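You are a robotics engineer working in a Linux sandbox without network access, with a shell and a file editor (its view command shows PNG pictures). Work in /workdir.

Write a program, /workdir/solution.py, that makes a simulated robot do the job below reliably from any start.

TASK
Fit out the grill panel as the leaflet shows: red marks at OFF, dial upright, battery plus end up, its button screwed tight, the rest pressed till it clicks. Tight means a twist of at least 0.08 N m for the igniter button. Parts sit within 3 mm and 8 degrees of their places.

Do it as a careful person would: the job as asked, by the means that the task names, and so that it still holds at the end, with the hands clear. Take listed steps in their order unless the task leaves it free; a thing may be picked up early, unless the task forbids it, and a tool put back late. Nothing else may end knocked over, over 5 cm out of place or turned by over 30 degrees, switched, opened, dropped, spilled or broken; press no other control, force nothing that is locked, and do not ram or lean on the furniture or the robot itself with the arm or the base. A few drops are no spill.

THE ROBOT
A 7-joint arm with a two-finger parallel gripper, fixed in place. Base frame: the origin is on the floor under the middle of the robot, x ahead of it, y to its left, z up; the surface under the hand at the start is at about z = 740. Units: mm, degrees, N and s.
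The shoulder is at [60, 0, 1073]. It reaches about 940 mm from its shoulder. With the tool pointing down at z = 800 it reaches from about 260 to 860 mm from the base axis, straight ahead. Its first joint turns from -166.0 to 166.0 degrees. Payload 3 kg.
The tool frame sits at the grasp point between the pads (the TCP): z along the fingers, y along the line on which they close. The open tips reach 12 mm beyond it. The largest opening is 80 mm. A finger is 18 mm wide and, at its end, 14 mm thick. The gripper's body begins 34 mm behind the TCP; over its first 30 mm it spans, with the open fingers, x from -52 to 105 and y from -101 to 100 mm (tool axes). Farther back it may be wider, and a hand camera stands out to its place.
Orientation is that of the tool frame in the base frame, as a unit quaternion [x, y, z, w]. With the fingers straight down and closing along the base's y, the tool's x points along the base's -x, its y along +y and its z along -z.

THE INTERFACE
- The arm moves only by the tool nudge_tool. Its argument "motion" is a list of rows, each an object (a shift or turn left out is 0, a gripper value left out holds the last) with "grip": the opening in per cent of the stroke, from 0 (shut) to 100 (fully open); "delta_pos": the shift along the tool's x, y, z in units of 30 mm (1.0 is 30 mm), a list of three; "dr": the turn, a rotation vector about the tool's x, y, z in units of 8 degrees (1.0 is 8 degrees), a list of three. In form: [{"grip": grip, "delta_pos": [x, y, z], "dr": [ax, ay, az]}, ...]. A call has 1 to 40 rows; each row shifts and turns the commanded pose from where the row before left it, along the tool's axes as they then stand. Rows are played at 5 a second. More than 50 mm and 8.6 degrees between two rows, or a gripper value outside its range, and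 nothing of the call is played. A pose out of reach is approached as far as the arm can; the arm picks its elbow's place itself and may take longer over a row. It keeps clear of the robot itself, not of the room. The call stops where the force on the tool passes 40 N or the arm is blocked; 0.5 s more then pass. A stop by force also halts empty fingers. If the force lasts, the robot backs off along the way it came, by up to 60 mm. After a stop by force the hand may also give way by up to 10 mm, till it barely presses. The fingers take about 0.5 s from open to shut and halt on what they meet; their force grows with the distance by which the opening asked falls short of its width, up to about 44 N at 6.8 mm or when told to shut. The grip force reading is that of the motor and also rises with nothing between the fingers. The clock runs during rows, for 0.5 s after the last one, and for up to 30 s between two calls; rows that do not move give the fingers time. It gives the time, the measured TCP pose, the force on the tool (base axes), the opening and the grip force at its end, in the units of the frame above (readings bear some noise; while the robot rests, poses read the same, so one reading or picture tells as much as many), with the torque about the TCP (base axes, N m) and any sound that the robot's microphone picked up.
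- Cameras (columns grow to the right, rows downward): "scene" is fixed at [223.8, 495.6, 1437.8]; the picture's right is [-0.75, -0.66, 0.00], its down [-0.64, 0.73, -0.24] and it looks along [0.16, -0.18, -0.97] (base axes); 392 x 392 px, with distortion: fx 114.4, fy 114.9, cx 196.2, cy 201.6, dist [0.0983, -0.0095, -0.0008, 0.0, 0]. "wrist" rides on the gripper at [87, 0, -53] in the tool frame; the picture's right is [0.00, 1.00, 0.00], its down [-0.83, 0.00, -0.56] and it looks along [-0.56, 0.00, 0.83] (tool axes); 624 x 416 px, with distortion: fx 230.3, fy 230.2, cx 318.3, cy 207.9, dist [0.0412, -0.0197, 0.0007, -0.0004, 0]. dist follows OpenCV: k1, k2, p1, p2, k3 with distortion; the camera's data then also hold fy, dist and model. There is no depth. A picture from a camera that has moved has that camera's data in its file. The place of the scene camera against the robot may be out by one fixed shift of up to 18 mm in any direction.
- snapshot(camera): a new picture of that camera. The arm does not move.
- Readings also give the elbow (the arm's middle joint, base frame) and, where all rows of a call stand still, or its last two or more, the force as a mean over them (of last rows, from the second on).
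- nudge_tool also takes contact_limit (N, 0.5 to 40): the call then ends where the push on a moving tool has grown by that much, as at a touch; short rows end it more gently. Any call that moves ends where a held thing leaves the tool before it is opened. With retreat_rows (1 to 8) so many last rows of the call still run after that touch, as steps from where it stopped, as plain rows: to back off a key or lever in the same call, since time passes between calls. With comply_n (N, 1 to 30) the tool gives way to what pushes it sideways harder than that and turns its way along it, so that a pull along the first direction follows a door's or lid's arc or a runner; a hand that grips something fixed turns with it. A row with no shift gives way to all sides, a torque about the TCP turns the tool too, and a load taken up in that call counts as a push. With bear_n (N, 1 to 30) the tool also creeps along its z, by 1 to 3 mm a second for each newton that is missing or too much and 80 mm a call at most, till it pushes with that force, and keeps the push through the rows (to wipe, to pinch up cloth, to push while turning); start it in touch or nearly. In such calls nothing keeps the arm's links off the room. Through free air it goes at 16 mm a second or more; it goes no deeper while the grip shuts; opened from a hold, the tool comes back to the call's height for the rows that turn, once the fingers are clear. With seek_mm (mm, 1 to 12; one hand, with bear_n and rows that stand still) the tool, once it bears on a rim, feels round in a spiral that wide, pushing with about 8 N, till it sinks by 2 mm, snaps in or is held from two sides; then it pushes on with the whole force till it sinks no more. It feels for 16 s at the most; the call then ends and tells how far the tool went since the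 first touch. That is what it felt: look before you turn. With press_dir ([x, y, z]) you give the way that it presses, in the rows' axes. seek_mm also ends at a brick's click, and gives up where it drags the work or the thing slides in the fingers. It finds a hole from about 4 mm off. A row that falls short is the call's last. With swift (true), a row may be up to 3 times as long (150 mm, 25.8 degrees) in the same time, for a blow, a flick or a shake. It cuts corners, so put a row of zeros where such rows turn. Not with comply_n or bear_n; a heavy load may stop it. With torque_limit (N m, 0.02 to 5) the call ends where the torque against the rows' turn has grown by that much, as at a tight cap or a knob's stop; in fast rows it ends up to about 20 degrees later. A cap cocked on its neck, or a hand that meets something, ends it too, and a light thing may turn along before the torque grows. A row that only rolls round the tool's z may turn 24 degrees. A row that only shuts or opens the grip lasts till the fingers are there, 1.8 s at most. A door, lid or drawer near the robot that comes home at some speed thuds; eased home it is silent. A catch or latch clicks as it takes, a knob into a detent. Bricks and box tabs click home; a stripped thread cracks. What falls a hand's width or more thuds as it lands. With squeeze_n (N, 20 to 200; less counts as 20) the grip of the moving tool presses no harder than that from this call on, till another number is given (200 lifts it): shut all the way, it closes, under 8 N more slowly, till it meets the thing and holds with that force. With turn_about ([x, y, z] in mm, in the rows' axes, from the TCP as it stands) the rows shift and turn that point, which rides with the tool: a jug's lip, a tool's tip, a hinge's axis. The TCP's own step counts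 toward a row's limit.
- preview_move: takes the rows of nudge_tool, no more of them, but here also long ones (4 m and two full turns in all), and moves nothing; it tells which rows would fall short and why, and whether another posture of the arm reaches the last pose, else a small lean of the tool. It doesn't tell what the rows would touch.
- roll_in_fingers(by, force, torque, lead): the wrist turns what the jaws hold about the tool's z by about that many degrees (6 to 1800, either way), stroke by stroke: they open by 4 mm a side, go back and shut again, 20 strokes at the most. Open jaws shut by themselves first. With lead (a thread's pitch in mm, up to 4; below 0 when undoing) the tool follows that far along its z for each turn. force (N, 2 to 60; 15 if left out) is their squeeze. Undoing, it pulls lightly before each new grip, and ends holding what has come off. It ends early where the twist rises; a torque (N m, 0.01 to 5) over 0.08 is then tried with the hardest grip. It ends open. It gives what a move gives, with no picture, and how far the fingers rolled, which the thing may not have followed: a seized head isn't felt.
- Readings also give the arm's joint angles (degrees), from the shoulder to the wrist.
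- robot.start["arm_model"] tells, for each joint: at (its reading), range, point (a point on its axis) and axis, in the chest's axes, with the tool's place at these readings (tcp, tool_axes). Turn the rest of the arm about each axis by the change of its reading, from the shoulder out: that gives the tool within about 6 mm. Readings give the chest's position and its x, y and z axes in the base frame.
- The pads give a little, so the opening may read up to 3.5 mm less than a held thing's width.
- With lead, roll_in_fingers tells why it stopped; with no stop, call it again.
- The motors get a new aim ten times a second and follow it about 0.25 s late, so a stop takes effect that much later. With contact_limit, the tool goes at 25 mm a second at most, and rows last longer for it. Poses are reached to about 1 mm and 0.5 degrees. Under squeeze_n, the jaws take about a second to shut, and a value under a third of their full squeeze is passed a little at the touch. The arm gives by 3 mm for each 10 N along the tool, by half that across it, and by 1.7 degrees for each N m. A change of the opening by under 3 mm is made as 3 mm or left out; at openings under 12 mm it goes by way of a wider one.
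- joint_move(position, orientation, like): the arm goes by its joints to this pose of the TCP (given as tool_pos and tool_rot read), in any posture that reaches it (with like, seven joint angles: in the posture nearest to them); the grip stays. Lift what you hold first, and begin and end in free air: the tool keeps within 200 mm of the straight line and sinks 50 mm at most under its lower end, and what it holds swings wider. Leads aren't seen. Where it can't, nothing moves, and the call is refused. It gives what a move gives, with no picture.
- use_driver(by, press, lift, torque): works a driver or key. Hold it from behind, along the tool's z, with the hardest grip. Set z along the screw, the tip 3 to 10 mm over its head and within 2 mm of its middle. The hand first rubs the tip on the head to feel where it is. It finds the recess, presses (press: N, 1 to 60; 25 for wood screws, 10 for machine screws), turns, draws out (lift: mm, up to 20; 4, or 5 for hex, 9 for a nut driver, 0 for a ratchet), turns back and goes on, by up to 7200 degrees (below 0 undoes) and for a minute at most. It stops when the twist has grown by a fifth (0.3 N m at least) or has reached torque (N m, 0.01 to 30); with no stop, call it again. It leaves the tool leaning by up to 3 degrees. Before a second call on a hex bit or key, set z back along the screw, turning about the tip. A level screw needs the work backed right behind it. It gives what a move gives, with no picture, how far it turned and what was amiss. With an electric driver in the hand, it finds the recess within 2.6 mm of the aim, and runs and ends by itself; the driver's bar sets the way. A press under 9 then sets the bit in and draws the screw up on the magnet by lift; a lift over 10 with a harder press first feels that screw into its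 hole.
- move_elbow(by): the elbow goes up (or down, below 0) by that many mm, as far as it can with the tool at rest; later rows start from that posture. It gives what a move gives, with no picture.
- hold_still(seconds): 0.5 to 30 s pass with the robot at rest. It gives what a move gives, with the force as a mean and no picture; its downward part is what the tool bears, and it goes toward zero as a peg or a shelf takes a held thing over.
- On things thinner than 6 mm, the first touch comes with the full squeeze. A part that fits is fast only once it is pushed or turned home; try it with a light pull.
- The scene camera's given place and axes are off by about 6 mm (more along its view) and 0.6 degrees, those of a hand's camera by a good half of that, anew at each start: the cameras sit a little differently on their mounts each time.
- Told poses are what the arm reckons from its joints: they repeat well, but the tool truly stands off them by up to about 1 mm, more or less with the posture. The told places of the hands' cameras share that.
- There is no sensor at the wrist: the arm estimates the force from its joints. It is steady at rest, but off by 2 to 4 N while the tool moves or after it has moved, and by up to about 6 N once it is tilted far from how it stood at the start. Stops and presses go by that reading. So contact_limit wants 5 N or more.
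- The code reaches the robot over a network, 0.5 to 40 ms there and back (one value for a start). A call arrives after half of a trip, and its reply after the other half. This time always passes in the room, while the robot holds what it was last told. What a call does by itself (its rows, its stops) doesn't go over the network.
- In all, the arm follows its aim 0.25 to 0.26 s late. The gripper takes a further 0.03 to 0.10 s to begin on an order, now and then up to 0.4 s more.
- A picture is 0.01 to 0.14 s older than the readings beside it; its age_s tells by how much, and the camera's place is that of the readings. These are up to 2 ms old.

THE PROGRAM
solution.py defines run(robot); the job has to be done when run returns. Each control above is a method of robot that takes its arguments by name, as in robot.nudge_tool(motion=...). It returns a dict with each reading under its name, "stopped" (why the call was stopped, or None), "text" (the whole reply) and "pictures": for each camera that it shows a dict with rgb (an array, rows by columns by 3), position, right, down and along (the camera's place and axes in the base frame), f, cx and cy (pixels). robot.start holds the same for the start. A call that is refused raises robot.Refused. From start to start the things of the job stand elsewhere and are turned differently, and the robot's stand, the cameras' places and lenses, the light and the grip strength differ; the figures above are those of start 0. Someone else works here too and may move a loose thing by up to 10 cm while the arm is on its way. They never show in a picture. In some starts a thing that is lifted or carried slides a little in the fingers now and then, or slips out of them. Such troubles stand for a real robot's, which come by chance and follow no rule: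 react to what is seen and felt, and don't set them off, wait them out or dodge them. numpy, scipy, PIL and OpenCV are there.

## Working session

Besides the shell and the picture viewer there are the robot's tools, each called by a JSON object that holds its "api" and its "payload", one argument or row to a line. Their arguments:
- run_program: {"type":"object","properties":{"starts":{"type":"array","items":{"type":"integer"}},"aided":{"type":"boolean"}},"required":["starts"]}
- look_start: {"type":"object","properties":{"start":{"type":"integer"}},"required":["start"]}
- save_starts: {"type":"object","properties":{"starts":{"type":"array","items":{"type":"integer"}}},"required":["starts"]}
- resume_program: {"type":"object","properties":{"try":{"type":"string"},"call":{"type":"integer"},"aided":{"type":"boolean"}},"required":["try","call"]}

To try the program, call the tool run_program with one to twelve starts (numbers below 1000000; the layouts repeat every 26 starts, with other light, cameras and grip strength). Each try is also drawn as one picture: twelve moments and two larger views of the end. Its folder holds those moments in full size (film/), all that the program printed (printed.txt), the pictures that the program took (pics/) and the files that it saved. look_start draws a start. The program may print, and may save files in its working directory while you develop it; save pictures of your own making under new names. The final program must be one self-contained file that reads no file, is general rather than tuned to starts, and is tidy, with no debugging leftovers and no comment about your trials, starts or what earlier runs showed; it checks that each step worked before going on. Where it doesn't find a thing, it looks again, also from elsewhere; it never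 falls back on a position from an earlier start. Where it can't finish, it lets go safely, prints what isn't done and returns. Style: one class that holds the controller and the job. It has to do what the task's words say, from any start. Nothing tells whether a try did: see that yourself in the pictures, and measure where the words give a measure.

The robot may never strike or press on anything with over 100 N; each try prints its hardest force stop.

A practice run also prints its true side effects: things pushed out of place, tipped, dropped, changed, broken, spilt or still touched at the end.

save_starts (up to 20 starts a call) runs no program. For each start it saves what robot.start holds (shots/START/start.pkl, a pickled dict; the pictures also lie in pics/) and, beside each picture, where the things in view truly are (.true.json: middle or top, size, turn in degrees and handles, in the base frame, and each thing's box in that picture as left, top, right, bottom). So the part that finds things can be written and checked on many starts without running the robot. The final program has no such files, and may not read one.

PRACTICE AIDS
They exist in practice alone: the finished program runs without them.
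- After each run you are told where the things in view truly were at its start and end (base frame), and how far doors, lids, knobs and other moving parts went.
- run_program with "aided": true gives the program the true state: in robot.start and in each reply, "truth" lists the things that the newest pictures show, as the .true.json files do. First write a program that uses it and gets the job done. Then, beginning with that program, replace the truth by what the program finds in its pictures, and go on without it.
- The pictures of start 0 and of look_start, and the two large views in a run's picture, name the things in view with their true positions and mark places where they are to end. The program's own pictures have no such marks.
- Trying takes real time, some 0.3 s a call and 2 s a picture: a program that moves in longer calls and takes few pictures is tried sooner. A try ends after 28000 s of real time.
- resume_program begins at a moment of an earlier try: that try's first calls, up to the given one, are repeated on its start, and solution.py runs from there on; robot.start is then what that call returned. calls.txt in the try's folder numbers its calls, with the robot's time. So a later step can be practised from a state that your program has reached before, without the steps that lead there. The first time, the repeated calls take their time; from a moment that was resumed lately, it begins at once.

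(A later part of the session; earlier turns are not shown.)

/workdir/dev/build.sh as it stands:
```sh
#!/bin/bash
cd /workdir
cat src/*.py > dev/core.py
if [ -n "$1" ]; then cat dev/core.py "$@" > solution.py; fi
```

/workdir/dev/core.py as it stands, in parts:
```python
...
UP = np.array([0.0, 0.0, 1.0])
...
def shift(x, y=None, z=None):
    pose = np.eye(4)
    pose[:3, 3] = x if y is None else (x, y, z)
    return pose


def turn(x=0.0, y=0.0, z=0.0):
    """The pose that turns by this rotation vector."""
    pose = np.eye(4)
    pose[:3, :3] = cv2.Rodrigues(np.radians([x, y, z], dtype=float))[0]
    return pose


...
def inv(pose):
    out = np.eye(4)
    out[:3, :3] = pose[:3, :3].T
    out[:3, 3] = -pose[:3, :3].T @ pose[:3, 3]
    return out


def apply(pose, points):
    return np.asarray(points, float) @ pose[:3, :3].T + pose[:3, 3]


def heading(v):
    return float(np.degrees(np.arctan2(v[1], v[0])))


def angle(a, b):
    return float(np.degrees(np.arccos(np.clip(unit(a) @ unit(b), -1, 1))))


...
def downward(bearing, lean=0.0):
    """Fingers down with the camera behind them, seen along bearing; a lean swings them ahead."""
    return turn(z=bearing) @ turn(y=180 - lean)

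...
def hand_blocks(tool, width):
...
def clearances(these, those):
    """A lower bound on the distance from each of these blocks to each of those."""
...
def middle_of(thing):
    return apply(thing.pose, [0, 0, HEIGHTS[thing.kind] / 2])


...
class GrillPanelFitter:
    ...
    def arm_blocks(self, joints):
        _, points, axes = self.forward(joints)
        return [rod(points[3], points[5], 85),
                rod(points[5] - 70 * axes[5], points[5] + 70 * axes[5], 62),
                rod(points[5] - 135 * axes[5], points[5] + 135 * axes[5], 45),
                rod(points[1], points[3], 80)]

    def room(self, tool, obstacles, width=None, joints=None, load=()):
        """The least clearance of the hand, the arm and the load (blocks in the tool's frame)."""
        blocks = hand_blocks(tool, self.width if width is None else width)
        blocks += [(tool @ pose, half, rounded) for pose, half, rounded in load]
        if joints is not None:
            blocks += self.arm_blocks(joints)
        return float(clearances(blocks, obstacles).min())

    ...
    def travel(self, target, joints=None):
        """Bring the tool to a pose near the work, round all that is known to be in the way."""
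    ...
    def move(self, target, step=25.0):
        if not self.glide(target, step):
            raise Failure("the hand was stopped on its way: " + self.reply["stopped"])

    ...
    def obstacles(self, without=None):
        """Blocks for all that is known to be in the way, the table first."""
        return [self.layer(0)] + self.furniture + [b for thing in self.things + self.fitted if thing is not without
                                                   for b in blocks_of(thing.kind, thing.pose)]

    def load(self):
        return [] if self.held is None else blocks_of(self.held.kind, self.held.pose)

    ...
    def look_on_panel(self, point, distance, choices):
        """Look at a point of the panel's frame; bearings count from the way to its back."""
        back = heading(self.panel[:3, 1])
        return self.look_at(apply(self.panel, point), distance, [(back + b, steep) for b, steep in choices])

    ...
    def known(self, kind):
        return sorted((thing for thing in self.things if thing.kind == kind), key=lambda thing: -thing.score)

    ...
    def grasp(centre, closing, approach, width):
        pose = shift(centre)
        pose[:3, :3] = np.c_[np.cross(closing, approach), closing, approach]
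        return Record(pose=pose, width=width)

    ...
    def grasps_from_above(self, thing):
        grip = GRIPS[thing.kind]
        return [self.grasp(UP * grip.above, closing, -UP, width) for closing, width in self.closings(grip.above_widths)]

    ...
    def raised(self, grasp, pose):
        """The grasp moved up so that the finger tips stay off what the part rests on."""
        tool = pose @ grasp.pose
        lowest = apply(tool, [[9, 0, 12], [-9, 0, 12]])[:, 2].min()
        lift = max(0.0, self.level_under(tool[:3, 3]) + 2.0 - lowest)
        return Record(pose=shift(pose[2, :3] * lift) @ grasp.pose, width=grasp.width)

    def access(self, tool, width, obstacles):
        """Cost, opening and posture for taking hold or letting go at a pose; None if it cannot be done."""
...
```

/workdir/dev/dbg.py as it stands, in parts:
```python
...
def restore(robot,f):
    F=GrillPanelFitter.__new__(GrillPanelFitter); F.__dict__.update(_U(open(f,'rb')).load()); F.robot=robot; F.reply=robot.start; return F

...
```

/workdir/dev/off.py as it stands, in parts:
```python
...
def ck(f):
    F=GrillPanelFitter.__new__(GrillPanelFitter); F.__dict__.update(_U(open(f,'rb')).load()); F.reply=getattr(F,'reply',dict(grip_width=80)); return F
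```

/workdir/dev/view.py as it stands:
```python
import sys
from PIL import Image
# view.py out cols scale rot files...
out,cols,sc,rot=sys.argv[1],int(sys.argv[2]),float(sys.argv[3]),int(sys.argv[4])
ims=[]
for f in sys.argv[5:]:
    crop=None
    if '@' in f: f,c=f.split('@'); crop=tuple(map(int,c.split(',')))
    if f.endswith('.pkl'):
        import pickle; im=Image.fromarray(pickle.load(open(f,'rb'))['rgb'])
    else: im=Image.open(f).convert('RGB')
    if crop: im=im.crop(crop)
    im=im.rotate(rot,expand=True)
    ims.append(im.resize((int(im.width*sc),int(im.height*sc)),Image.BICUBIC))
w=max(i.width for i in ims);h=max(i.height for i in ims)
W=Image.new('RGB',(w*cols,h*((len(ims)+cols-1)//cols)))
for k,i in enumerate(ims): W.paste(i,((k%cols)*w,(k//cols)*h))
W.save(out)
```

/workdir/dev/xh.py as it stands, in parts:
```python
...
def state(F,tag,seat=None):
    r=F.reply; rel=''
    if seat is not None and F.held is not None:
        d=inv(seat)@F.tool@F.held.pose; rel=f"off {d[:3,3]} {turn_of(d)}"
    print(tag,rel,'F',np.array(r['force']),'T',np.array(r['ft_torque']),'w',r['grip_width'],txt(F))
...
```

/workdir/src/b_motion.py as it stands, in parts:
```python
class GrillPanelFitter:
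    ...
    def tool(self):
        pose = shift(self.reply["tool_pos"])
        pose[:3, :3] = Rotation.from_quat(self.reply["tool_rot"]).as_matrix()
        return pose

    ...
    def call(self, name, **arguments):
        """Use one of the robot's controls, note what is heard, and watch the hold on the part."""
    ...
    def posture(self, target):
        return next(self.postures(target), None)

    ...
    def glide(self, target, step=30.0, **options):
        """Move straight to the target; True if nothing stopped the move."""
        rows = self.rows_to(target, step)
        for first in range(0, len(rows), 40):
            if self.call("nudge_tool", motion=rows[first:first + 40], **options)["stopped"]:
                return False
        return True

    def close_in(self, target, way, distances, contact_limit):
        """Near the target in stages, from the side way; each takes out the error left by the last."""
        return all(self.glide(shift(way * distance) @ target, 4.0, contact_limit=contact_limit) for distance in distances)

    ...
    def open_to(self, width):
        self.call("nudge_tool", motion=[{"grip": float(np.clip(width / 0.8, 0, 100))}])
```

{"api": "run_program", "payload": {
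  "starts": [46],
  "aided": true
}}

```text
start 46: the program ran to its end; ended at 1314 s after 677 calls; force stops 1, the hardest at 45 N; side effects: panel igniter on the floor; picture: runs/027_start46/film.png
truly, at the start (base frame, mm): knob bezel middle [851.0, -40.0, 747.0], turned 83.0 degrees; knob bezel middle [523.0, -224.0, 747.0], turned 32.0 degrees; knob bezel middle [862.0, -179.0, 747.0], turned -57.0 degrees; igniter battery middle [393.0, -695.0, 785.0], turned -140.0 degrees; burner knob middle [616.0, -6.0, 754.0], turned -67.0 degrees; burner knob middle [578.0, -111.0, 754.0], turned 113.0 degrees; burner knob middle [782.0, -261.0, 754.0], turned 155.0 degrees; grill thermometer middle [217.0, -493.0, 763.0], turned 27.0 degrees; igniter housing middle [385.0, -343.0, 754.0], turned -49.0 degrees; igniter button middle [414.0, -561.0, 754.0], turned 56.0 degrees; blue rocker middle [427.0, -255.0, 751.0], turned 149.0 degrees; red rocker middle [286.0, -554.0, 751.0], turned 136.0 degrees; parts block middle [424.0, -670.0, 759.0], turned -140.0 degrees
truly, at the end (base frame, mm): knob bezel middle [569.0, -333.0, 798.0], turned -135.0 degrees; knob bezel middle [512.0, -390.0, 798.0], turned -135.0 degrees; igniter battery middle [463.0, -439.0, 783.0], turned 162.0 degrees; igniter button middle [414.0, -561.0, 754.0], turned 56.0 degrees; blue rocker middle [440.0, -502.0, 793.0], turned 45.0 degrees; red rocker middle [400.0, -462.0, 793.0], turned 45.0 degrees; parts block middle [424.0, -670.0, 759.0], turned -140.0 degrees; leaflet middle [737.0, -537.0, 873.0], turned -135.0 degrees
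 0.5]
  found red rocker tilt 81 r=539 pic129 [err [-0.3 -0.3  0.2] yaw 2.8 tilt 81]
  plan c=3.2 lean 28->53 open 53/39 to 0 (4s)
  picked w=30.8 [err [-0.3  1.  -0.4] yaw 0.7 tilt 81]
  lowered False off [ 0.1  0.6 -0.5] F=[0.0, 0.0, 1.6]
  found red rocker tilt 0 r=541 pic132 [err [-0.9  0.1 -0.3] yaw 0.6 tilt 0]
  plan c=0.5 lean 0->0 open 40/40 to seat (0s)
  picked w=17.0 [err [-1.3  0.2 -0.6] yaw 0.3 tilt 0]
  held pic134 tight 0.58 [0.  0.3 0. ] [0. 0. 0.] loose 0.76 [-1.2  0.3  0.3] [2.4 0.  0. ] [err [ 0.5 -0.6 -0.9] yaw 0.3 tilt 0]
  panel [-0.   0.3  0.1]
  lowered False off [ 0.2 -0.3  2.2] F=[0.8, -1.1, 2.7]
    bear15 moved [ 0.4 -0.4 -0.3] Fz=15.5 
      << heard: snap >> t=1134.7
    bear23 moved [ 0.1  0.4 -0.7] Fz=22.1 
    bear30 moved [0. 0. 0.] Fz=29.1 
    bear6 moved [-0.1  0.  -0.1] Fz=7.3 
  check pic135 0.85 [-0.1  0.1  0.7] [-0.1 -0.   0.1] seat[err [ 0.3 -0.4 -1.5] yaw 0.0 tilt 0]
=== red rocker done t=1142 call=579
  found blue rocker tilt 81 r=448 pic137 [err [ 0.4 -0.6  0.1] yaw 2.0 tilt 81]
  plan c=0.4 lean 0->0 open 53/53 to 81 (7s)
  picked w=30.9 [err [ 0.6 -0.7 -0.7] yaw 1.8 tilt 81]
  lowered False off [-1.   0.4 -1.5] F=[-0.7, -0.5, 2.1]
  found blue rocker tilt 81 r=436 pic140 [err [ 0.  -0.1  0.3] yaw 1.4 tilt 81]
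  plan c=0.4 lean 0->1 open 53/53 to 81 (8s)
  picked w=30.9 [err [-0.8  0.4 -0.5] yaw 0.9 tilt 81]
  lowered False off [ 0.2 -0.3 -1. ] F=[-0.7, -0.1, 3.2]
  found blue rocker tilt 81 r=437 pic143 [err [ 0.1 -0.3  0.2] yaw -1.4 tilt 81]
  plan c=5.7 lean 28->53 open 53/39 to 0 (2s)
  picked w=30.3 [err [ 0.6 -0.6 -0.3] yaw -0.9 tilt 81]
  lowered False off [ 0.  -0.3 -0. ] F=[0.3, -0.8, 1.3]
  found blue rocker tilt 0 r=462 pic146 [err [ 0.   0.1 -0.5] yaw 0.6 tilt 0]
  plan c=0.5 lean 0->0 open 40/40 to seat (0s)
  picked w=17.0 [err [-0.4 -0.3 -0.7] yaw 0.2 tilt 0]
  held pic148 tight 0.58 [ 0.1 -0.5  0. ] [ 0.  -0.1  0. ] loose 0.81 [-2.1 -0.5  1.8] [ 1.2 -0.  -0. ] [err [ 1.5 -2.2 -2.2] yaw 0.1 tilt 0]
  panel [-0.3  0.3  0.2]
  lowered False off [ 0.  -0.3 16.5] F=[-0.2, -0.7, 0.9]
      << heard: snap >> t=1302.8
    bear12 moved [  1.2  -1.5 -17.5] Fz=1.8 stopped in row 6: it sank and bears again, or is h
    bear15 moved [ 0.   0.  -0.1] Fz=14.2 
    bear23 moved [0.  0.1 0. ] Fz=24.6 
    bear30 moved [ 0.   0.  -0.1] Fz=30.3 
    bear6 moved [ 0.  -0.1  0. ] Fz=6.0 
  check pic149 0.78 [0.1 0.1 1.1] [-0.2  0.1  0.5] seat[err [-0.1  0.  -1.5] yaw 0.0 tilt 0]
=== blue rocker done t=1314 call=675
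```

```bash
cd /workdir; grep -v "bear\(15\|23\|6\) " runs/027_start46/printed.txt | cut -c1-190 | head -170
```

```text
survey block bezel bezel bezel thermometer housing83 knob knob knob blue rocker81 red rocker81 battery
  found bezel tilt 0 r=514 pic13 [err [-0.2 -0.2  0.8] yaw -0.2 tilt 0]
  plan c=0.8 lean 0->0 open 77/77 to seat (0s)
  picked w=54.7 [err [ 0.  -0.5  0.6] yaw -0.4 tilt 0]
  held pic15 tight 0.77 [0.3 0.  0. ] [ 0.1 -0.1 -0.1] loose 0.80 [-0.7 -0.   0.6] [-0.1 -0.1 -0.3] [err [ 0.7 -0.4  0.1] yaw 0.0 tilt 0]
  panel [ 0.2 -0.1  0.3]
  lowered False off [0.6 0.1 3.9] F=[-0.7, 1.0, 0.1]
    bear12 moved [-0.7 -0.1 -4.4] Fz=-0.4 stopped in row 6: it sank and bears again, or is h
    bear30 moved [ 0.4  0.  -0.6] Fz=30.8 
  check pic16 0.99 [-0.3  0.1  0.3] [ 0.2 -0.  -0.7] seat[err [ 0.2 -0.1 -0.7] yaw 1.0 tilt 0]
  lowered False off [-0.4  0.6 -0.3] F=[-0.3, -0.5, 0.3]
    bear30 moved [0. 0. 0.] Fz=29.0 
  tips: top high by -0.4
=== bezel done t=154 call=69
  found bezel tilt 0 r=792 pic18 [err [-0.3 -0.3  0.8] yaw 0.1 tilt 0]
  plan c=0.9 lean 0->0 open 77/77 to seat (1s)
  picked w=54.6 [err [-0.6 -0.1  0.8] yaw -0.0 tilt 0]
  held pic20 tight 0.71 [-0.5  0.1 -0. ] [-0.  -0.   0.2] loose 0.82 [-0.6  0.1 -0.1] [ 0.2 -0.5 -0.4] [err [ 0.  -0.   0.5] yaw 0.4 tilt 0]
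  panel [-0.4  0.   0.3]
  lowered False off [ 0.3 -0.   0. ] F=[0.3, 1.0, 0.3]
    bear30 moved [ 0.4  0.2 -0.1] Fz=1.6 stopped in row 8: the force on the tool passed its
  check pic21 0.99 [-0.3  0.4  0.7] [ 0.1 -0.3 -0. ] seat[err [-0.4 -0.7 -0.7] yaw 0.0 tilt 0]
  lowered False off [-0.2  0.3 -0.6] F=[0.3, 1.4, 1.5]
    bear30 moved [0. 0. 0.] Fz=30.6 
  tips: top high by -0.7
=== bezel done t=217 call=109
  found bezel tilt 0 r=822 pic23 [err [-0.3 -0.   0.7] yaw -0.1 tilt 0]
  plan c=0.6 lean 14->14 open 77/77 to 0 (6s)
  picked w=54.2 [err [-0.1 -0.   0.4] yaw -0.1 tilt 0]
  lowered False off [-0.1  0.6  0. ] F=[0.2, -0.5, 1.3]
  found bezel tilt 0 r=461 pic26 [err [-0.4 -0.   0.9] yaw -0.1 tilt 0]
  plan c=0.6 lean 0->0 open 77/77 to seat (1s)
  picked w=54.1 [err [-0.1 -0.   1.1] yaw -0.1 tilt 0]
CHECKPOINT travel120 call 147 t 293.0
  !! the bezel slipped out of the fingers (pic27 call 147)
  found bezel tilt 0 r=620 pic29 [err [0.4 0.3 0.4] yaw 0.7 tilt 0]
  plan c=0.7 lean 0->0 open 77/77 to seat (1s)
  picked w=54.2 [err [0.4 0.2 0.6] yaw 0.6 tilt 0]
  held pic31 tight 0.72 [-0.1 -0.1  0. ] [ 0.1 -0.1  0.4] loose 0.90 [-0.5 -0.2  0.1] [ 0.  -1.   0.1] [err [-0.2 -0.6 -0.2] yaw 0.4 tilt 1]
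  panel [-0.1 -0.1  0.1]
  lowered False off [ 0.4 -0.1 -0. ] F=[0.0, 0.0, 0.0]
    bear30 moved [ 0.2 -0.2 -0.6] Fz=29.5 
  check pic32 0.96 [-0.1  0.3  0.6] [ 0.  -0.3 -0.1] seat[err [ 0.  -0.3 -0.7] yaw 0.0 tilt 0]
  lowered False off [ 0.1 -0.2 -0.5] F=[1.0, 0.4, 2.0]
    bear30 moved [0.1 0.  0. ] Fz=28.7 
  tips: top high by -0.6
=== bezel done t=352 call=184
  found knob tilt 0 r=530 pic34 [err [ 0.1 -0.1 -0.1] yaw 0.6 tilt 0]
  plan c=0.4 lean 0->0 open 60/60 to seat (1s)
  picked w=36.7 [err [ 0.4 -0.2 -0.2] yaw 0.8 tilt 0]
  held pic36 tight 0.62 [-0.5 -0.  -0. ] [ 0.1 -0.1 -0.8] loose 0.71 [-0.8 -0.   0.1] [ 0.2 -0.4 -1.8] [err [-0.3 -0.  -0.1] yaw -0.9 tilt 0]
  panel [-0.4  0.5  0.1]
  lowered False off [ 0.6 -0.1  1.4] F=[0.6, 0.6, 0.3]
      << heard: snap >> t=391.1
    bear30 moved [0. 0. 0.] Fz=28.7 
  check pic37 0.55 [-0.1  0.1  0.9] [ 0.  -0.2  0.4] seat[err [ 0.2 -0.1 -0.2] yaw -1.0 tilt 0]
=== knob done t=398 call=213
  found knob tilt 0 r=556 pic39 [err [ 0.  -0.3 -0.1] yaw -0.1 tilt 0]
  plan c=0.4 lean 0->0 open 60/60 to seat (1s)
  picked w=37.1 [err [ 0.   0.1 -0.3] yaw 1.5 tilt 0]
  held pic41 tight 0.58 [-0.4 -0.1 -0. ] [-0.  -0.1  0.5] loose 0.66 [-0.1 -0.1 -0.2] [-0.  -0.5 -0.7] [err [0.4 0.6 0.3] yaw 1.5 tilt 0]
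  panel [ 0.1 -0.1  0.1]
  lowered False off [0.5 0.1 1.7] F=[0.5, 0.0, 1.6]
      << heard: snap >> t=433.8
    bear30 moved [0. 0. 0.] Fz=28.4 
  check pic42 0.59 [-0.1  0.2  0.9] [-0.1 -0.3 -2.3] seat[err [-0.4 -0.7 -0.2] yaw 2.0 tilt 0]
=== knob done t=441 call=241
  found knob tilt 0 r=768 pic44 [err [ 0.2  0.4 -0.3] yaw 1.3 tilt 0]
  plan c=0.6 lean 0->0 open 60/60 to seat (0s)
  picked w=38.1 [err [-0.1  0.4 -0.3] yaw 0.2 tilt 0]
CHECKPOINT travel212 call 257 t 472.5
  !! the knob slipped out of the fingers (pic45 call 257)
  found knob tilt 0 r=750 pic47 [err [-0.2 -0.   0.2] yaw -0.6 tilt 0]
  !! there is no way to take the knob (pic47 call 261)
  found knob tilt 0 r=750 pic49 [err [-0.1 -0.1 -0.1] yaw -0.5 tilt 0]
  !! there is no way to take the knob (pic49 call 265)
  found knob tilt 0 r=750 pic51 [err [-0.1  0.  -0. ] yaw -0.4 tilt 0]
  !! there is no way to take the knob (pic51 call 269)
  found knob tilt 0 r=750 pic53 [err [-0.1 -0.1 -0.4] yaw -0.4 tilt 0]
  !! there is no way to take the knob (pic53 call 273)
  found knob tilt 0 r=750 pic55 [err [-0.   0.1 -0.2] yaw -0.3 tilt 0]
  !! there is no way to take the knob (pic55 call 277)
  found knob tilt 0 r=750 pic57 [err [-0.1 -0.2 -0.1] yaw -0.6 tilt 0]
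  !! there is no way to take the knob (pic57 call 281)
  found knob tilt 0 r=750 pic59 [err [-0.2 -0.1 -0.1] yaw -0.3 tilt 0]
  !! there is no way to take the knob (pic59 call 285)
  found knob tilt 0 r=750 pic61 [err [-0.2 -0.1 -0.1] yaw -0.3 tilt 0]
  !! there is no way to take the knob (pic61 call 289)
  found knob tilt 0 r=750 pic63 [err [-0.1 -0.1  0.2] yaw -0.0 tilt 0]
  !! there is no way to take the knob (pic63 call 293)
=== knob there is no way to take the knob t=571 call=293
Not done: the knob: there is no way to take the knob
  found thermometer tilt 0 r=518 pic65 [err [-0.3 -0.3 -0.2] yaw 1.3 tilt 0]
  plan c=0.5 lean 0->0 open 72/72 to seat (1s)
  picked w=48.6 [err [ 0.3 -1.  -1.3] yaw 1.1 tilt 0]
  held pic67 tight 0.54 [-0.9 -0.  -0.1] [ 0.  -0.2  0.8] loose 0.72 [ 0.5 -0.1 -1. ] [0.4 0.  0.1] [err [-1.6 -0.1 -1.2] yaw 1.6 tilt 0]
  panel [ 0.1 -0.   0.1]
  lowered False off [-0.8  0.5 11.7] F=[1.0, -1.8, 0.4]
    bear30 moved [ 0.1 -0.3 -0.4] Fz=30.2 
  check pic68 0.21 [-0.  -0.1  2.1] [ 0.2 -0.1 -3.1] seat[err [ 0.2 -0.1 -9.3] yaw 0.0 tilt 0]
  lowered False off [0.3 0.2 8.6] F=[0.3, -0.2, 1.7]
      << heard: snap >> t=632.6
    bear30 moved [-0.1  0.   0. ] Fz=31.4 
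  tips: top high by -0.5
=== thermometer done t=637 call=331
  found housing tilt 83 r=474 pic70 [err [ 0.4 -0.8 -0.3] yaw -2.2 tilt 83]
  plan c=0.4 lean 8->8 open 44/44 to 83 (6s)
  picked w=21.9 [err [ 0.1  0.3 -0.7] yaw -2.1 tilt 83]
  lowered False off [ 0.  -0.1 -0.5] F=[-1.6, 2.2, 9.6]
  found housing tilt 83 r=438 pic73 [err [-0.5 -0.3 -0.2] yaw 3.8 tilt 83]
  plan c=3.7 lean 28->55 open 44/30 to 0 (3s)
  picked w=22.1 [err [ 0.  -1.   0.2] yaw 3.7 tilt 83]
  lowered False off [ 0.1 -0.7  1.3] F=[0.8, -1.3, 2.5]
      << heard: thud, thud, thud >> t=729.5
survey block blue rocker81 red rocker81 knob button battery
survey block blue rocker81 red rocker81 knob battery
=== housing it was not found t=848 call=441
Not done: the housing: it was not found
  found battery tilt 0 r=771 pic101 [err [-0.5 -0.4 -0.1] yaw -0.4 tilt 0]
  plan c=0.2 lean 0->0 open 36/36 to seat (2s)
  picked w=12.9 [err [-0.5 -0.4  0. ] yaw -0.4 tilt 0]
  held pic103 tight 0.60 [-0.1 -0.  -0. ] [-0.   0.  -0.8] loose 0.70 [ 0.9 -0.  -1.9] [5.1 1.4 0.5] [err [-0.2  0.   0.4] yaw 0.3 tilt 0]
  panel [-0.2 -0.1 -0. ]
  lowered True off [0.5 0.4 0.8] F=[0.9, -1.2, 0.7]
  check pic104 0.62 [-0.1  0.  -6.1] [-0.  -0.2  0.2] seat[err [-0.5 -0.8  6.9] yaw 0.0 tilt 0]
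=== battery done t=890 call=466
  found button tilt 0 r=663 pic106 [err [-0.8  0.1 -1.4] yaw -0.3 tilt 0]
  !! there is no way to take the button (pic106 call 471)
  found button tilt 0 r=663 pic108 [err [-0.8  0.1 -1.4] yaw -0.1 tilt 0]
  !! there is no way to take the button (pic108 call 475)
  found button tilt 0 r=663 pic110 [err [-0.9  0.  -1.3] yaw 0.5 tilt 0]
  !! there is no way to take the button (pic110 call 479)
  found button tilt 0 r=663 pic112 [err [-0.9 -0.1 -1.3] yaw 0.2 tilt 0]
  !! there is no way to take the button (pic112 call 483)
  found button tilt 0 r=663 pic114 [err [-0.9  0.  -1.5] yaw -0.0 tilt 0]
  !! there is no way to take the button (pic114 call 487)
  found button tilt 0 r=663 pic116 [err [-0.8  0.  -1.4] yaw -0.3 tilt 0]
  !! there is no way to take the button (pic116 call 491)
  found button tilt 0 r=663 pic118 [err [-0.9  0.1 -1.3] yaw -0.0 tilt 0]
  !! there is no way to take the button (pic118 call 495)
  found button tilt 0 r=663 pic120 [err [-0.8  0.3 -1.5] yaw 0.1 tilt 0]
  !! there is no way to take the button (pic120 call 499)
  found button tilt 0 r=663 pic122 [err [-1.1 -0.1 -1.3] yaw -0.3 tilt 0]
  !! there is no way to take the button (pic122 call 503)
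  found button tilt 0 r=663 pic124 [err [-0.9 -0.  -1.4] yaw -0.5 tilt 0]
  !! there is no way to take the button (pic124 call 507)
=== button there is no way to take the button t=1010 call=507
Not done: the button: there is no way to take the button
  found red rocker tilt 81 r=599 pic126 [err [-0.3 -0.3  0.3] yaw 1.6 tilt 81]
  plan c=0.9 lean 0->0 open 53/53 to 81 (9s)
  picked w=30.9 [err [ 0.4 -0.3 -0.5] yaw 0.7 tilt 81]
  lowered False off [ 0.1  0.5 -0.4] F=[-0.5, -0.8, 0.5]
  found red rocker tilt 81 r=539 pic129 [err [-0.3 -0.3  0.2] yaw 2.8 tilt 81]
  plan c=3.2 lean 28->53 open 53/39 to 0 (4s)
  picked w=30.8 [err [-0.3  1.  -0.4] yaw 0.7 tilt 81]
  lowered False off [ 0.1  0.6 -0.5] F=[0.0, 0.0, 1.6]
  found red rocker tilt 0 r=541 pic132 [err [-0.9  0.1 -0.3] yaw 0.6 tilt 0]
  plan c=0.5 lean 0->0 open 40/40 to seat (0s)
  picked w=17.0 [err [-1.3  0.2 -0.6] yaw 0.3 tilt 0]
  held pic134 tight 0.58 [0.  0.3 0. ] [0. 0. 0.] loose 0.76 [-1.2  0.3  0.3] [2.4 0.  0. ] [err [ 0.5 -0.6 -0.9] yaw 0.3 tilt 0]
  panel [-0.   0.3  0.1]
  lowered False off [ 0.2 -0.3  2.2] F=[0.8, -1.1, 2.7]
      << heard: snap >> t=1134.7
    bear30 moved [0. 0. 0.] Fz=29.1 
  check pic135 0.85 [-0.1  0.1  0.7] [-0.1 -0.   0.1] seat[err [ 0.3 -0.4 -1.5] yaw 0.0 tilt 0]
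=== red rocker done t=1142 call=579
  found blue rocker tilt 81 r=448 pic137 [err [ 0.4 -0.6  0.1] yaw 2.0 tilt 81]
  plan c=0.4 lean 0->0 open 53/53 to 81 (7s)
  picked w=30.9 [err [ 0.6 -0.7 -0.7] yaw 1.8 tilt 81]
  lowered False off [-1.   0.4 -1.5] F=[-0.7, -0.5, 2.1]
```

```bash
cd /workdir && python3 - <<'E'
import pickle,glob
for n in range(72,80):
    p=pickle.load(open('/workdir/runs/027_start46/v%03d.pkl'%n,'rb')); T=p['truth']; T=T['things'] if isinstance(T,dict) else T
    print(n,p['tool_pos'],p['grip_width'],[(t['centre'],t['yaw'],t['tilt']) for t in T if 'housing' in t['name']])
E
grep -n " 7[0-3][0-9]\.[0-9] s" runs/027_start46/calls.txt | tr '\n' ';'; cd runs/027_start46;  python3 ../../dev/view.py /tmp/a.png 3 0.7 0 v073.pkl v074.pkl v075.pkl v076.pkl v047.pkl v106.pkl
```

```text
72 [204.7, -440.8, 857.2] 44.0 [([198.0, -415.0, 754.0], 108.0, 83)]
73 [193.4, -421.7, 859.5] 44.0 [([198.0, -415.0, 754.0], 108.0, 83)]
74 [204.0, -435.6, 801.2] 44.0 [([198.0, -415.0, 754.0], 108.0, 83)]
75 [205.2, -439.9, 868.3] 29.9 [([203.0, -439.0, 866.0], -70.0, 42)]
76 [193.6, -421.5, 871.9] 29.9 [([-78.0, -265.0, 32.0], -162.0, 123)]
77 [403.0, -363.4, 856.7] 29.9 [([-88.0, -265.0, 14.0], -177.0, 83)]
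78 [383.1, -351.0, 859.2] 29.9 [([-88.0, -265.0, 14.0], -177.0, 83)]
79 [718.5, 43.0, 948.8] 0.0 [([-88.0, -265.0, 14.0], -177.0, 83)]
365:365 701.9 s nudge_tool;366:366 703.5 s nudge_tool;367:367 704.6 s nudge_tool;368:368 706.0 s nudge_tool;369:369 707.5 s nudge_tool;370:370 709.8 s nudge_tool;371:371 712.6 s joint_move;372:372 715.5 s joint_move;373:373 717.2 s nudge_tool;374:374 718.9 s nudge_tool;375:375 720.5 s nudge_tool;376:376 721.4 s nudge_tool;377:377 723.0 s nudge_tool;378:378 724.3 s nudge_tool;379:379 726.0 s joint_move;380:380 726.0 s snapshot;381:381 729.5 s joint_move;382:382 729.5 s snapshot;383:383 734.0 s joint_move;384:384 734.0 s snapshot;385:385 737.5 s joint_move;386:386 737.5 s snapshot;387:387 739.3 s nudge_tool;
```

View /tmp/a.png

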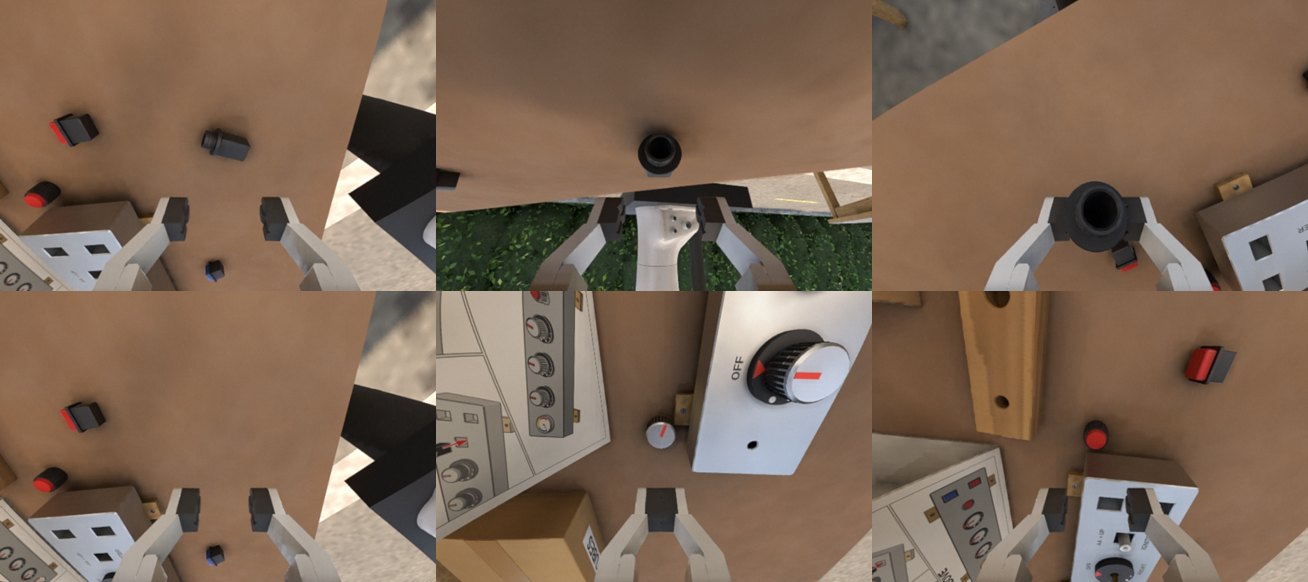

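```bash
cd /workdir && cat >> dev/off.py <<'E'
HB=['body','body2','bump','cam','arm','cable','wrist']+['tip','mid','root']*2
def why(F,th,grasps,pose=None):
    obs=F.obstacles(without=th); pose=th.pose if pose is None else pose
    for g in grasps:
        g=F.raised(g,pose); tool=pose@g.pose
        c=clearances(hand_blocks(tool,g.width+8),obs); i,j=np.unravel_index(c.argmin(),c.shape)
        cb=min(F.room(tool@shift(0,0,-50*s),obs,g.width+8) for s in (.3,.6,1))
        J=F.posture(tool); a=F.access(tool,g.width,obs) if 'width' in F.access.__code__.co_varnames else F.access(tool,g,obs)
        print(round(heading(tool[:3,1])),'lean',round(angle(tool[:3,2],-UP)),HB[i],j,round(c.min(),1),'back',round(cb,1),'arm',None if J is None else round(clearances(F.arm_blocks(J),obs).min()),a and round(a.cost,1))
E
cat > /tmp/t.py <<'E'
exec(open('/workdir/dev/off.py').read())
F=ck('runs/027_start46/step6.ck')
th=F.known('knob')[0]; print(apply(inv(F.panel),middle_of(th)))
why(F,th,F.grasps_from_above(th)[::2])
F=ck('runs/027_start46/step10.ck')
th=F.known('button')[0]; print(apply(inv(F.panel),middle_of(th)),[(t.kind,apply(inv(F.panel),middle_of(t))) for t in F.things])
why(F,th,F.grasps_from_above(th)[::2])
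E
python3 /tmp/t.py
```

```text
[-183.25   97.42  -40.47]
118 lean 0 root 9 -13.0 back -7.9 arm 61 None
148 lean 0 root 9 -13.0 back -7.9 arm 61 None
178 lean 0 root 9 -6.6 back -6.6 arm 61 None
-152 lean 0 body 9 -2.6 back 11.6 arm 61 None
-122 lean 0 body 9 0.1 back 12.4 arm 61 None
-92 lean 0 root 9 -4.8 back -4.8 arm 61 None
-62 lean 0 root 9 -13.0 back -7.9 arm None None
-32 lean 0 root 9 -13.0 back -7.9 arm 61 None
-2 lean 0 root 9 -6.6 back -6.6 arm 61 None
28 lean 0 body 9 -2.6 back 11.6 arm 61 None
58 lean 0 body 9 0.1 back 12.4 arm 61 None
88 lean 0 root 9 -4.8 back -4.8 arm 61 None
[250.71  50.81 -42.09] [('blue rocker', array([  24.75, -155.1 ,  -43.29])), ('red rocker', array([334.91, -43.15, -43.29])), ('knob', array([-183.25,   97.42,  -40.47])), ('block', array([316.22, 135.28, -35.83])), ('button', array([250.71,  50.81, -42.09]))]
0 lean 0 body 9 -5.4 back 0.9 arm 88 None
30 lean 0 root 9 -13.3 back -13.0 arm 88 None
60 lean 0 root 9 -19.9 back -14.8 arm 88 None
90 lean 0 root 9 -14.1 back -9.8 arm 88 None
120 lean 0 body 9 -5.4 back 2.4 arm 88 None
150 lean 0 body 9 -4.4 back 9.6 arm 88 None
180 lean 0 body 9 -5.4 back 0.9 arm 88 None
-150 lean 0 root 9 -13.3 back -13.0 arm 88 None
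-120 lean 0 root 9 -19.9 back -14.8 arm 93 None
-90 lean 0 root 9 -14.1 back -9.8 arm 88 None
-60 lean 0 body 9 -5.4 back 2.4 arm 88 None
-30 lean 0 body 9 -4.4 back 9.6 arm 88 None
```

```bash
cd /workdir && cat > dev/x3.py <<'E'
def run(robot):
    F=restore(robot,'/workdir/runs/027_start46/step3.ck')
    F.things=[t for t in F.things]
    # bezel pull test
    b=F.fitted[1]; 
    tool=b.pose@F.grasp(UP*20.5,np.array([0,1.,0]),-UP,55).pose
    if F.posture(tool) is None or F.room(tool,F.obstacles(b),70)<1: tool=tool@turn(z=180)
    F.open_to(72); F.travel(shift(0,0,40)@tool); F.close_in(tool,UP,(20,8,0),10); F.open_to(0); state(F,'grip')
    z=F.tool[2,3]
    for k in range(6):
        F.call('nudge_tool',motion=[{'delta_pos':[0,0,-1.5/30]},{},{}]); state(F,f'pull {F.tool[2,3]-z:.1f}')
    F.call('nudge_tool',motion=[{'delta_pos':[0,0,1/30]}]*8); state(F,f'back {F.tool[2,3]-z:.1f}')
    for k in range(8):
        F.call('nudge_tool',motion=[{'delta_pos':[0,0,1.5/30]},{},{}]); state(F,f'push {F.tool[2,3]-z:.1f}')
        if F.reply['stopped']: break
    F.open_to(72); F.move(shift(0,0,60)@F.tool)
    spot=apply(F.table,[-330,-200,0]); F.open_to(40)
    out=heading(spot-F.shoulder)
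    for lean,bear in ((0,90),(-30,90),(-36,90),(-42,90),(-50,90),(45,-90),(52,-90),(58,-90),(65,-90),(75,-90)):
        tool=shift(spot)@downward(out+bear,-lean)
        lo=min(apply(p,np.array([[a,b,c] for a in(-1,1) for b in(-1,1) for c in(-1,1)])*h)[:,2].min() for p,h,r in hand_blocks(tool,40))-spot[2]
        try:
            F.travel(shift(0,0,-lo+14)@tool)
        except Failure as e: print(lean,e); continue
        F.glide(shift(0,0,-lo-22)@tool,2,contact_limit=7)
        print('lean',lean,'camera up' if tool[2,0]>0 else 'camera low','model',round(-lo,1),'touch',round(F.tool[2,3]-spot[2],1),bool(F.reply['stopped']))
        F.move(shift(0,0,30)@F.tool)
E
dev/build.sh dev/dbg.py dev/xh.py dev/x3.py; sed -n 183,185p runs/027_start46/calls.txt
```

```text
183 349.4 s nudge_tool
184 351.1 s nudge_tool
185 352.1 s nudge_tool
```

{"api": "resume_program", "payload": {
  "try": "027_start46",
  "call": 184
}}

```text
start 46: the program ran to its end; ended at 465 s after 77 calls; force stops 1, the hardest at 45 N; side effects: none; picture: runs/028_start46/film.png
truly, at the start (base frame, mm): knob bezel middle [851.0, -40.0, 747.0], turned 83.0 degrees; knob bezel middle [523.0, -224.0, 747.0], turned 32.0 degrees; knob bezel middle [862.0, -179.0, 747.0], turned -57.0 degrees; igniter battery middle [393.0, -695.0, 785.0], turned -140.0 degrees; burner knob middle [616.0, -6.0, 754.0], turned -67.0 degrees; burner knob middle [578.0, -111.0, 754.0], turned 113.0 degrees; burner knob middle [782.0, -261.0, 754.0], turned 155.0 degrees; grill thermometer middle [217.0, -493.0, 763.0], turned 27.0 degrees; igniter housing middle [385.0, -343.0, 754.0], turned -49.0 degrees; igniter button middle [414.0, -561.0, 754.0], turned 56.0 degrees; blue rocker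 middle [427.0, -255.0, 751.0], turned 149.0 degrees; red rocker middle [286.0, -554.0, 751.0], turned 136.0 degrees; parts block middle [424.0, -670.0, 759.0], turned -140.0 degrees
truly, at the end (base frame, mm): knob bezel middle [569.0, -334.0, 798.0], turned -135.0 degrees; knob bezel middle [626.0, -277.0, 798.0], turned -135.0 degrees; knob bezel middle [512.0, -389.0, 798.0], turned -135.0 degrees; igniter battery middle [393.0, -695.0, 785.0], turned -140.0 degrees; burner knob middle [616.0, -8.0, 754.0], turned -67.0 degrees; burner knob middle [578.0, -111.0, 754.0], turned 113.0 degrees; burner knob middle [782.0, -261.0, 754.0], turned 155.0 degrees; grill thermometer middle [217.0, -493.0, 763.0], turned 27.0 degrees; igniter housing middle [385.0, -343.0, 754.0], turned -49.0 degrees; igniter button middle [414.0, -561.0, 754.0], turned 56.0 degrees; blue rocker middle [427.0, -255.0, 751.0], turned 149.0 degrees; red rocker middle [286.0, -554.0, 751.0], turned 136.0 degrees
grip  F [ 0.  -0.1  0.1] T [-0.02 -0.02 -0.02] w 54.2 
pull 1.3  F [-0.3 -1.2  1. ] T [ 0.1  -0.02 -0.06] w 54.2 
pull 2.7  F [ 0.1 -0.6 -0.1] T [-0.01 -0.02 -0.06] w 54.2 
pull 4.0  F [-0.3 -0.8  0.3] T [ 0.01 -0.1  -0.1 ] w 54.2 
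pull 5.9  F [-0.7 -0.7 -0.1] T [ 0.   -0.16 -0.15] w 54.2 
pull 7.3  F [-0.6 -0.3 -0.6] T [-0.05 -0.17 -0.13] w 54.2 
pull 9.0  F [ 0.5  0.4 -1.3] T [-0.14 -0.1  -0.1 ] w 54.2 
back 0.6  F [ 1.2 -1.  -0.3] T [ 0.   -0.09  0.04] w 54.2 
push -0.1  F [-0.2 -1.1  0.6] T [ 0.06 -0.17  0.02] w 54.2 
push -0.1  F [-0.5 -0.5  4.3] T [ 0.03 -0.07  0.03] w 54.2 
push 0.0  F [ 0.3 -1.4  4.6] T [ 0.15 -0.17  0.02] w 54.2 
push -0.1  F [-0.7 -0.6  8.1] T [ 0.26 -0.09 -0.04] w 54.2 
push -0.4  F [-3.1  1.8 12.8] T [-0.19 -0.33 -0.01] w 54.2 
push -0.9  F [-4.2  3.1 14.2] T [-0.09 -0.41  0.07] w 54.2 
push -1.2  F [-2.9  2.1 13.9] T [-0.19 -0.36  0.07] w 54.2 
push -1.3  F [-4.8  3.4 21. ] T [0.15 0.08 0.07] w 54.2 
lean 0 camera low model 12.0 touch 12.6 True
lean -30 camera low model 14.9 touch 21.2 True
lean -36 camera low model 22.8 touch 21.9 True
lean -42 camera low model 33.4 touch 27.0 True
lean -50 camera low model 46.9 touch 41.9 True
lean 45 camera up model 14.8 touch 24.3 True
lean 52 camera up model 16.9 touch 27.2 True
lean 58 camera up model 23.9 touch 28.8 True
lean 65 camera up model 31.7 touch 30.6 True
lean 75 camera up model 42.0 touch 61.9 True
```

```bash
cd /workdir && cat > dev/x3.py <<'E'
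def run(robot):
    F=restore(robot,'/workdir/runs/027_start46/step3.ck')
    F.look_on_panel((0,260,70),230,[(0,45),(0,40),(0,50)]); F.look_on_panel((-100,250,60),140,[(0,40),(0,45),(0,50)]); F.look_on_panel((100,250,60),140,[(0,40),(0,45),(0,50)])
    spot=apply(F.table,[400,-190,0]); F.open_to(40); print(spot)
    out=heading(spot-F.shoulder)
    for lean,bear in ((-30,-60),(-36,-60),(-42,-60),(-50,-60),(45,120),(52,120),(58,120),(65,120),(72,120)):
        tool=shift(spot)@downward(out+bear,-lean)
        lo=min(apply(p,np.array([[a,b,c] for a in(-1,1) for b in(-1,1) for c in(-1,1)])*h)[:,2].min() for p,h,r in hand_blocks(tool,40))-spot[2]
        try:
            F.travel(shift(0,0,-lo+14)@tool)
        except Failure as e: print(lean,e); continue
        rm=F.room(shift(0,0,-lo-10)@tool,F.obstacles()[1:],joints=F.joints); arm=clearances(F.arm_blocks(F.joints),F.obstacles()[:1]).min()
        F.glide(shift(0,0,-lo-22)@tool,2,contact_limit=9)
        print('lean',lean,'camera up' if tool[2,0]>0 else 'camera low','model',round(-lo,1),'touch',round(F.tool[2,3]-spot[2],1),bool(F.reply['stopped']),'room',round(rm),round(arm))
        F.move(shift(0,0,30)@F.tool)
E
dev/build.sh dev/dbg.py dev/xh.py dev/x3.py
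```

```text
(no output)
```

{"api": "resume_program", "payload": {
  "try": "027_start46",
  "call": 185
}}

```text
start 46: the program ran to its end; ended at 391 s after 27 calls; force stops 0; side effects: none; picture: runs/029_start46/film.png
truly, at the start (base frame, mm): knob bezel middle [851.0, -40.0, 747.0], turned 83.0 degrees; knob bezel middle [523.0, -224.0, 747.0], turned 32.0 degrees; knob bezel middle [862.0, -179.0, 747.0], turned -57.0 degrees; igniter battery middle [393.0, -695.0, 785.0], turned -140.0 degrees; burner knob middle [616.0, -6.0, 754.0], turned -67.0 degrees; burner knob middle [578.0, -111.0, 754.0], turned 113.0 degrees; burner knob middle [782.0, -261.0, 754.0], turned 155.0 degrees; grill thermometer middle [217.0, -493.0, 763.0], turned 27.0 degrees; igniter housing middle [385.0, -343.0, 754.0], turned -49.0 degrees; igniter button middle [414.0, -561.0, 754.0], turned 56.0 degrees; blue rocker middle [427.0, -255.0, 751.0], turned 149.0 degrees; red rocker middle [286.0, -554.0, 751.0], turned 136.0 degrees; parts block middle [424.0, -670.0, 759.0], turned -140.0 degrees
truly, at the end (base frame, mm): knob bezel middle [569.0, -333.0, 798.0], turned -135.0 degrees; knob bezel middle [626.0, -277.0, 798.0], turned -135.0 degrees; knob bezel middle [512.0, -390.0, 798.0], turned -135.0 degrees; igniter battery middle [393.0, -695.0, 785.0], turned -140.0 degrees; burner knob middle [616.0, -6.0, 754.0], turned -67.0 degrees; burner knob middle [578.0, -111.0, 754.0], turned 113.0 degrees; burner knob middle [782.0, -261.0, 754.0], turned 155.0 degrees; grill thermometer middle [205.0, -473.0, 754.0], turned 49.0 degrees; igniter housing middle [385.0, -343.0, 754.0], turned -49.0 degrees; igniter button middle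 [414.0, -561.0, 754.0], turned 56.0 degrees; blue rocker middle [427.0, -255.0, 751.0], turned 149.0 degrees; red rocker middle [286.0, -554.0, 751.0], turned 136.0 degrees; parts block middle [424.0, -670.0, 759.0], turned -140.0 degrees
[ 137.28 -496.37  739.67]
lean -30 camera low model 14.9 touch 15.6 True room -14 106
lean -36 camera low model 22.8 touch 17.1 True room -15 89
lean -42 camera low model 33.4 touch 28.0 True room -13 75
lean -50 camera low model 46.9 touch 41.3 True room -8 55
CHECKPOINT travel25 call 59 t 390.9
45 no clear way to a pose
CHECKPOINT travel25 call 59 t 390.9
52 no clear way to a pose
CHECKPOINT travel25 call 59 t 390.9
58 no clear way to a pose
CHECKPOINT travel25 call 59 t 390.9
65 no clear way to a pose
CHECKPOINT travel25 call 59 t 390.9
72 no clear way to a pose
```

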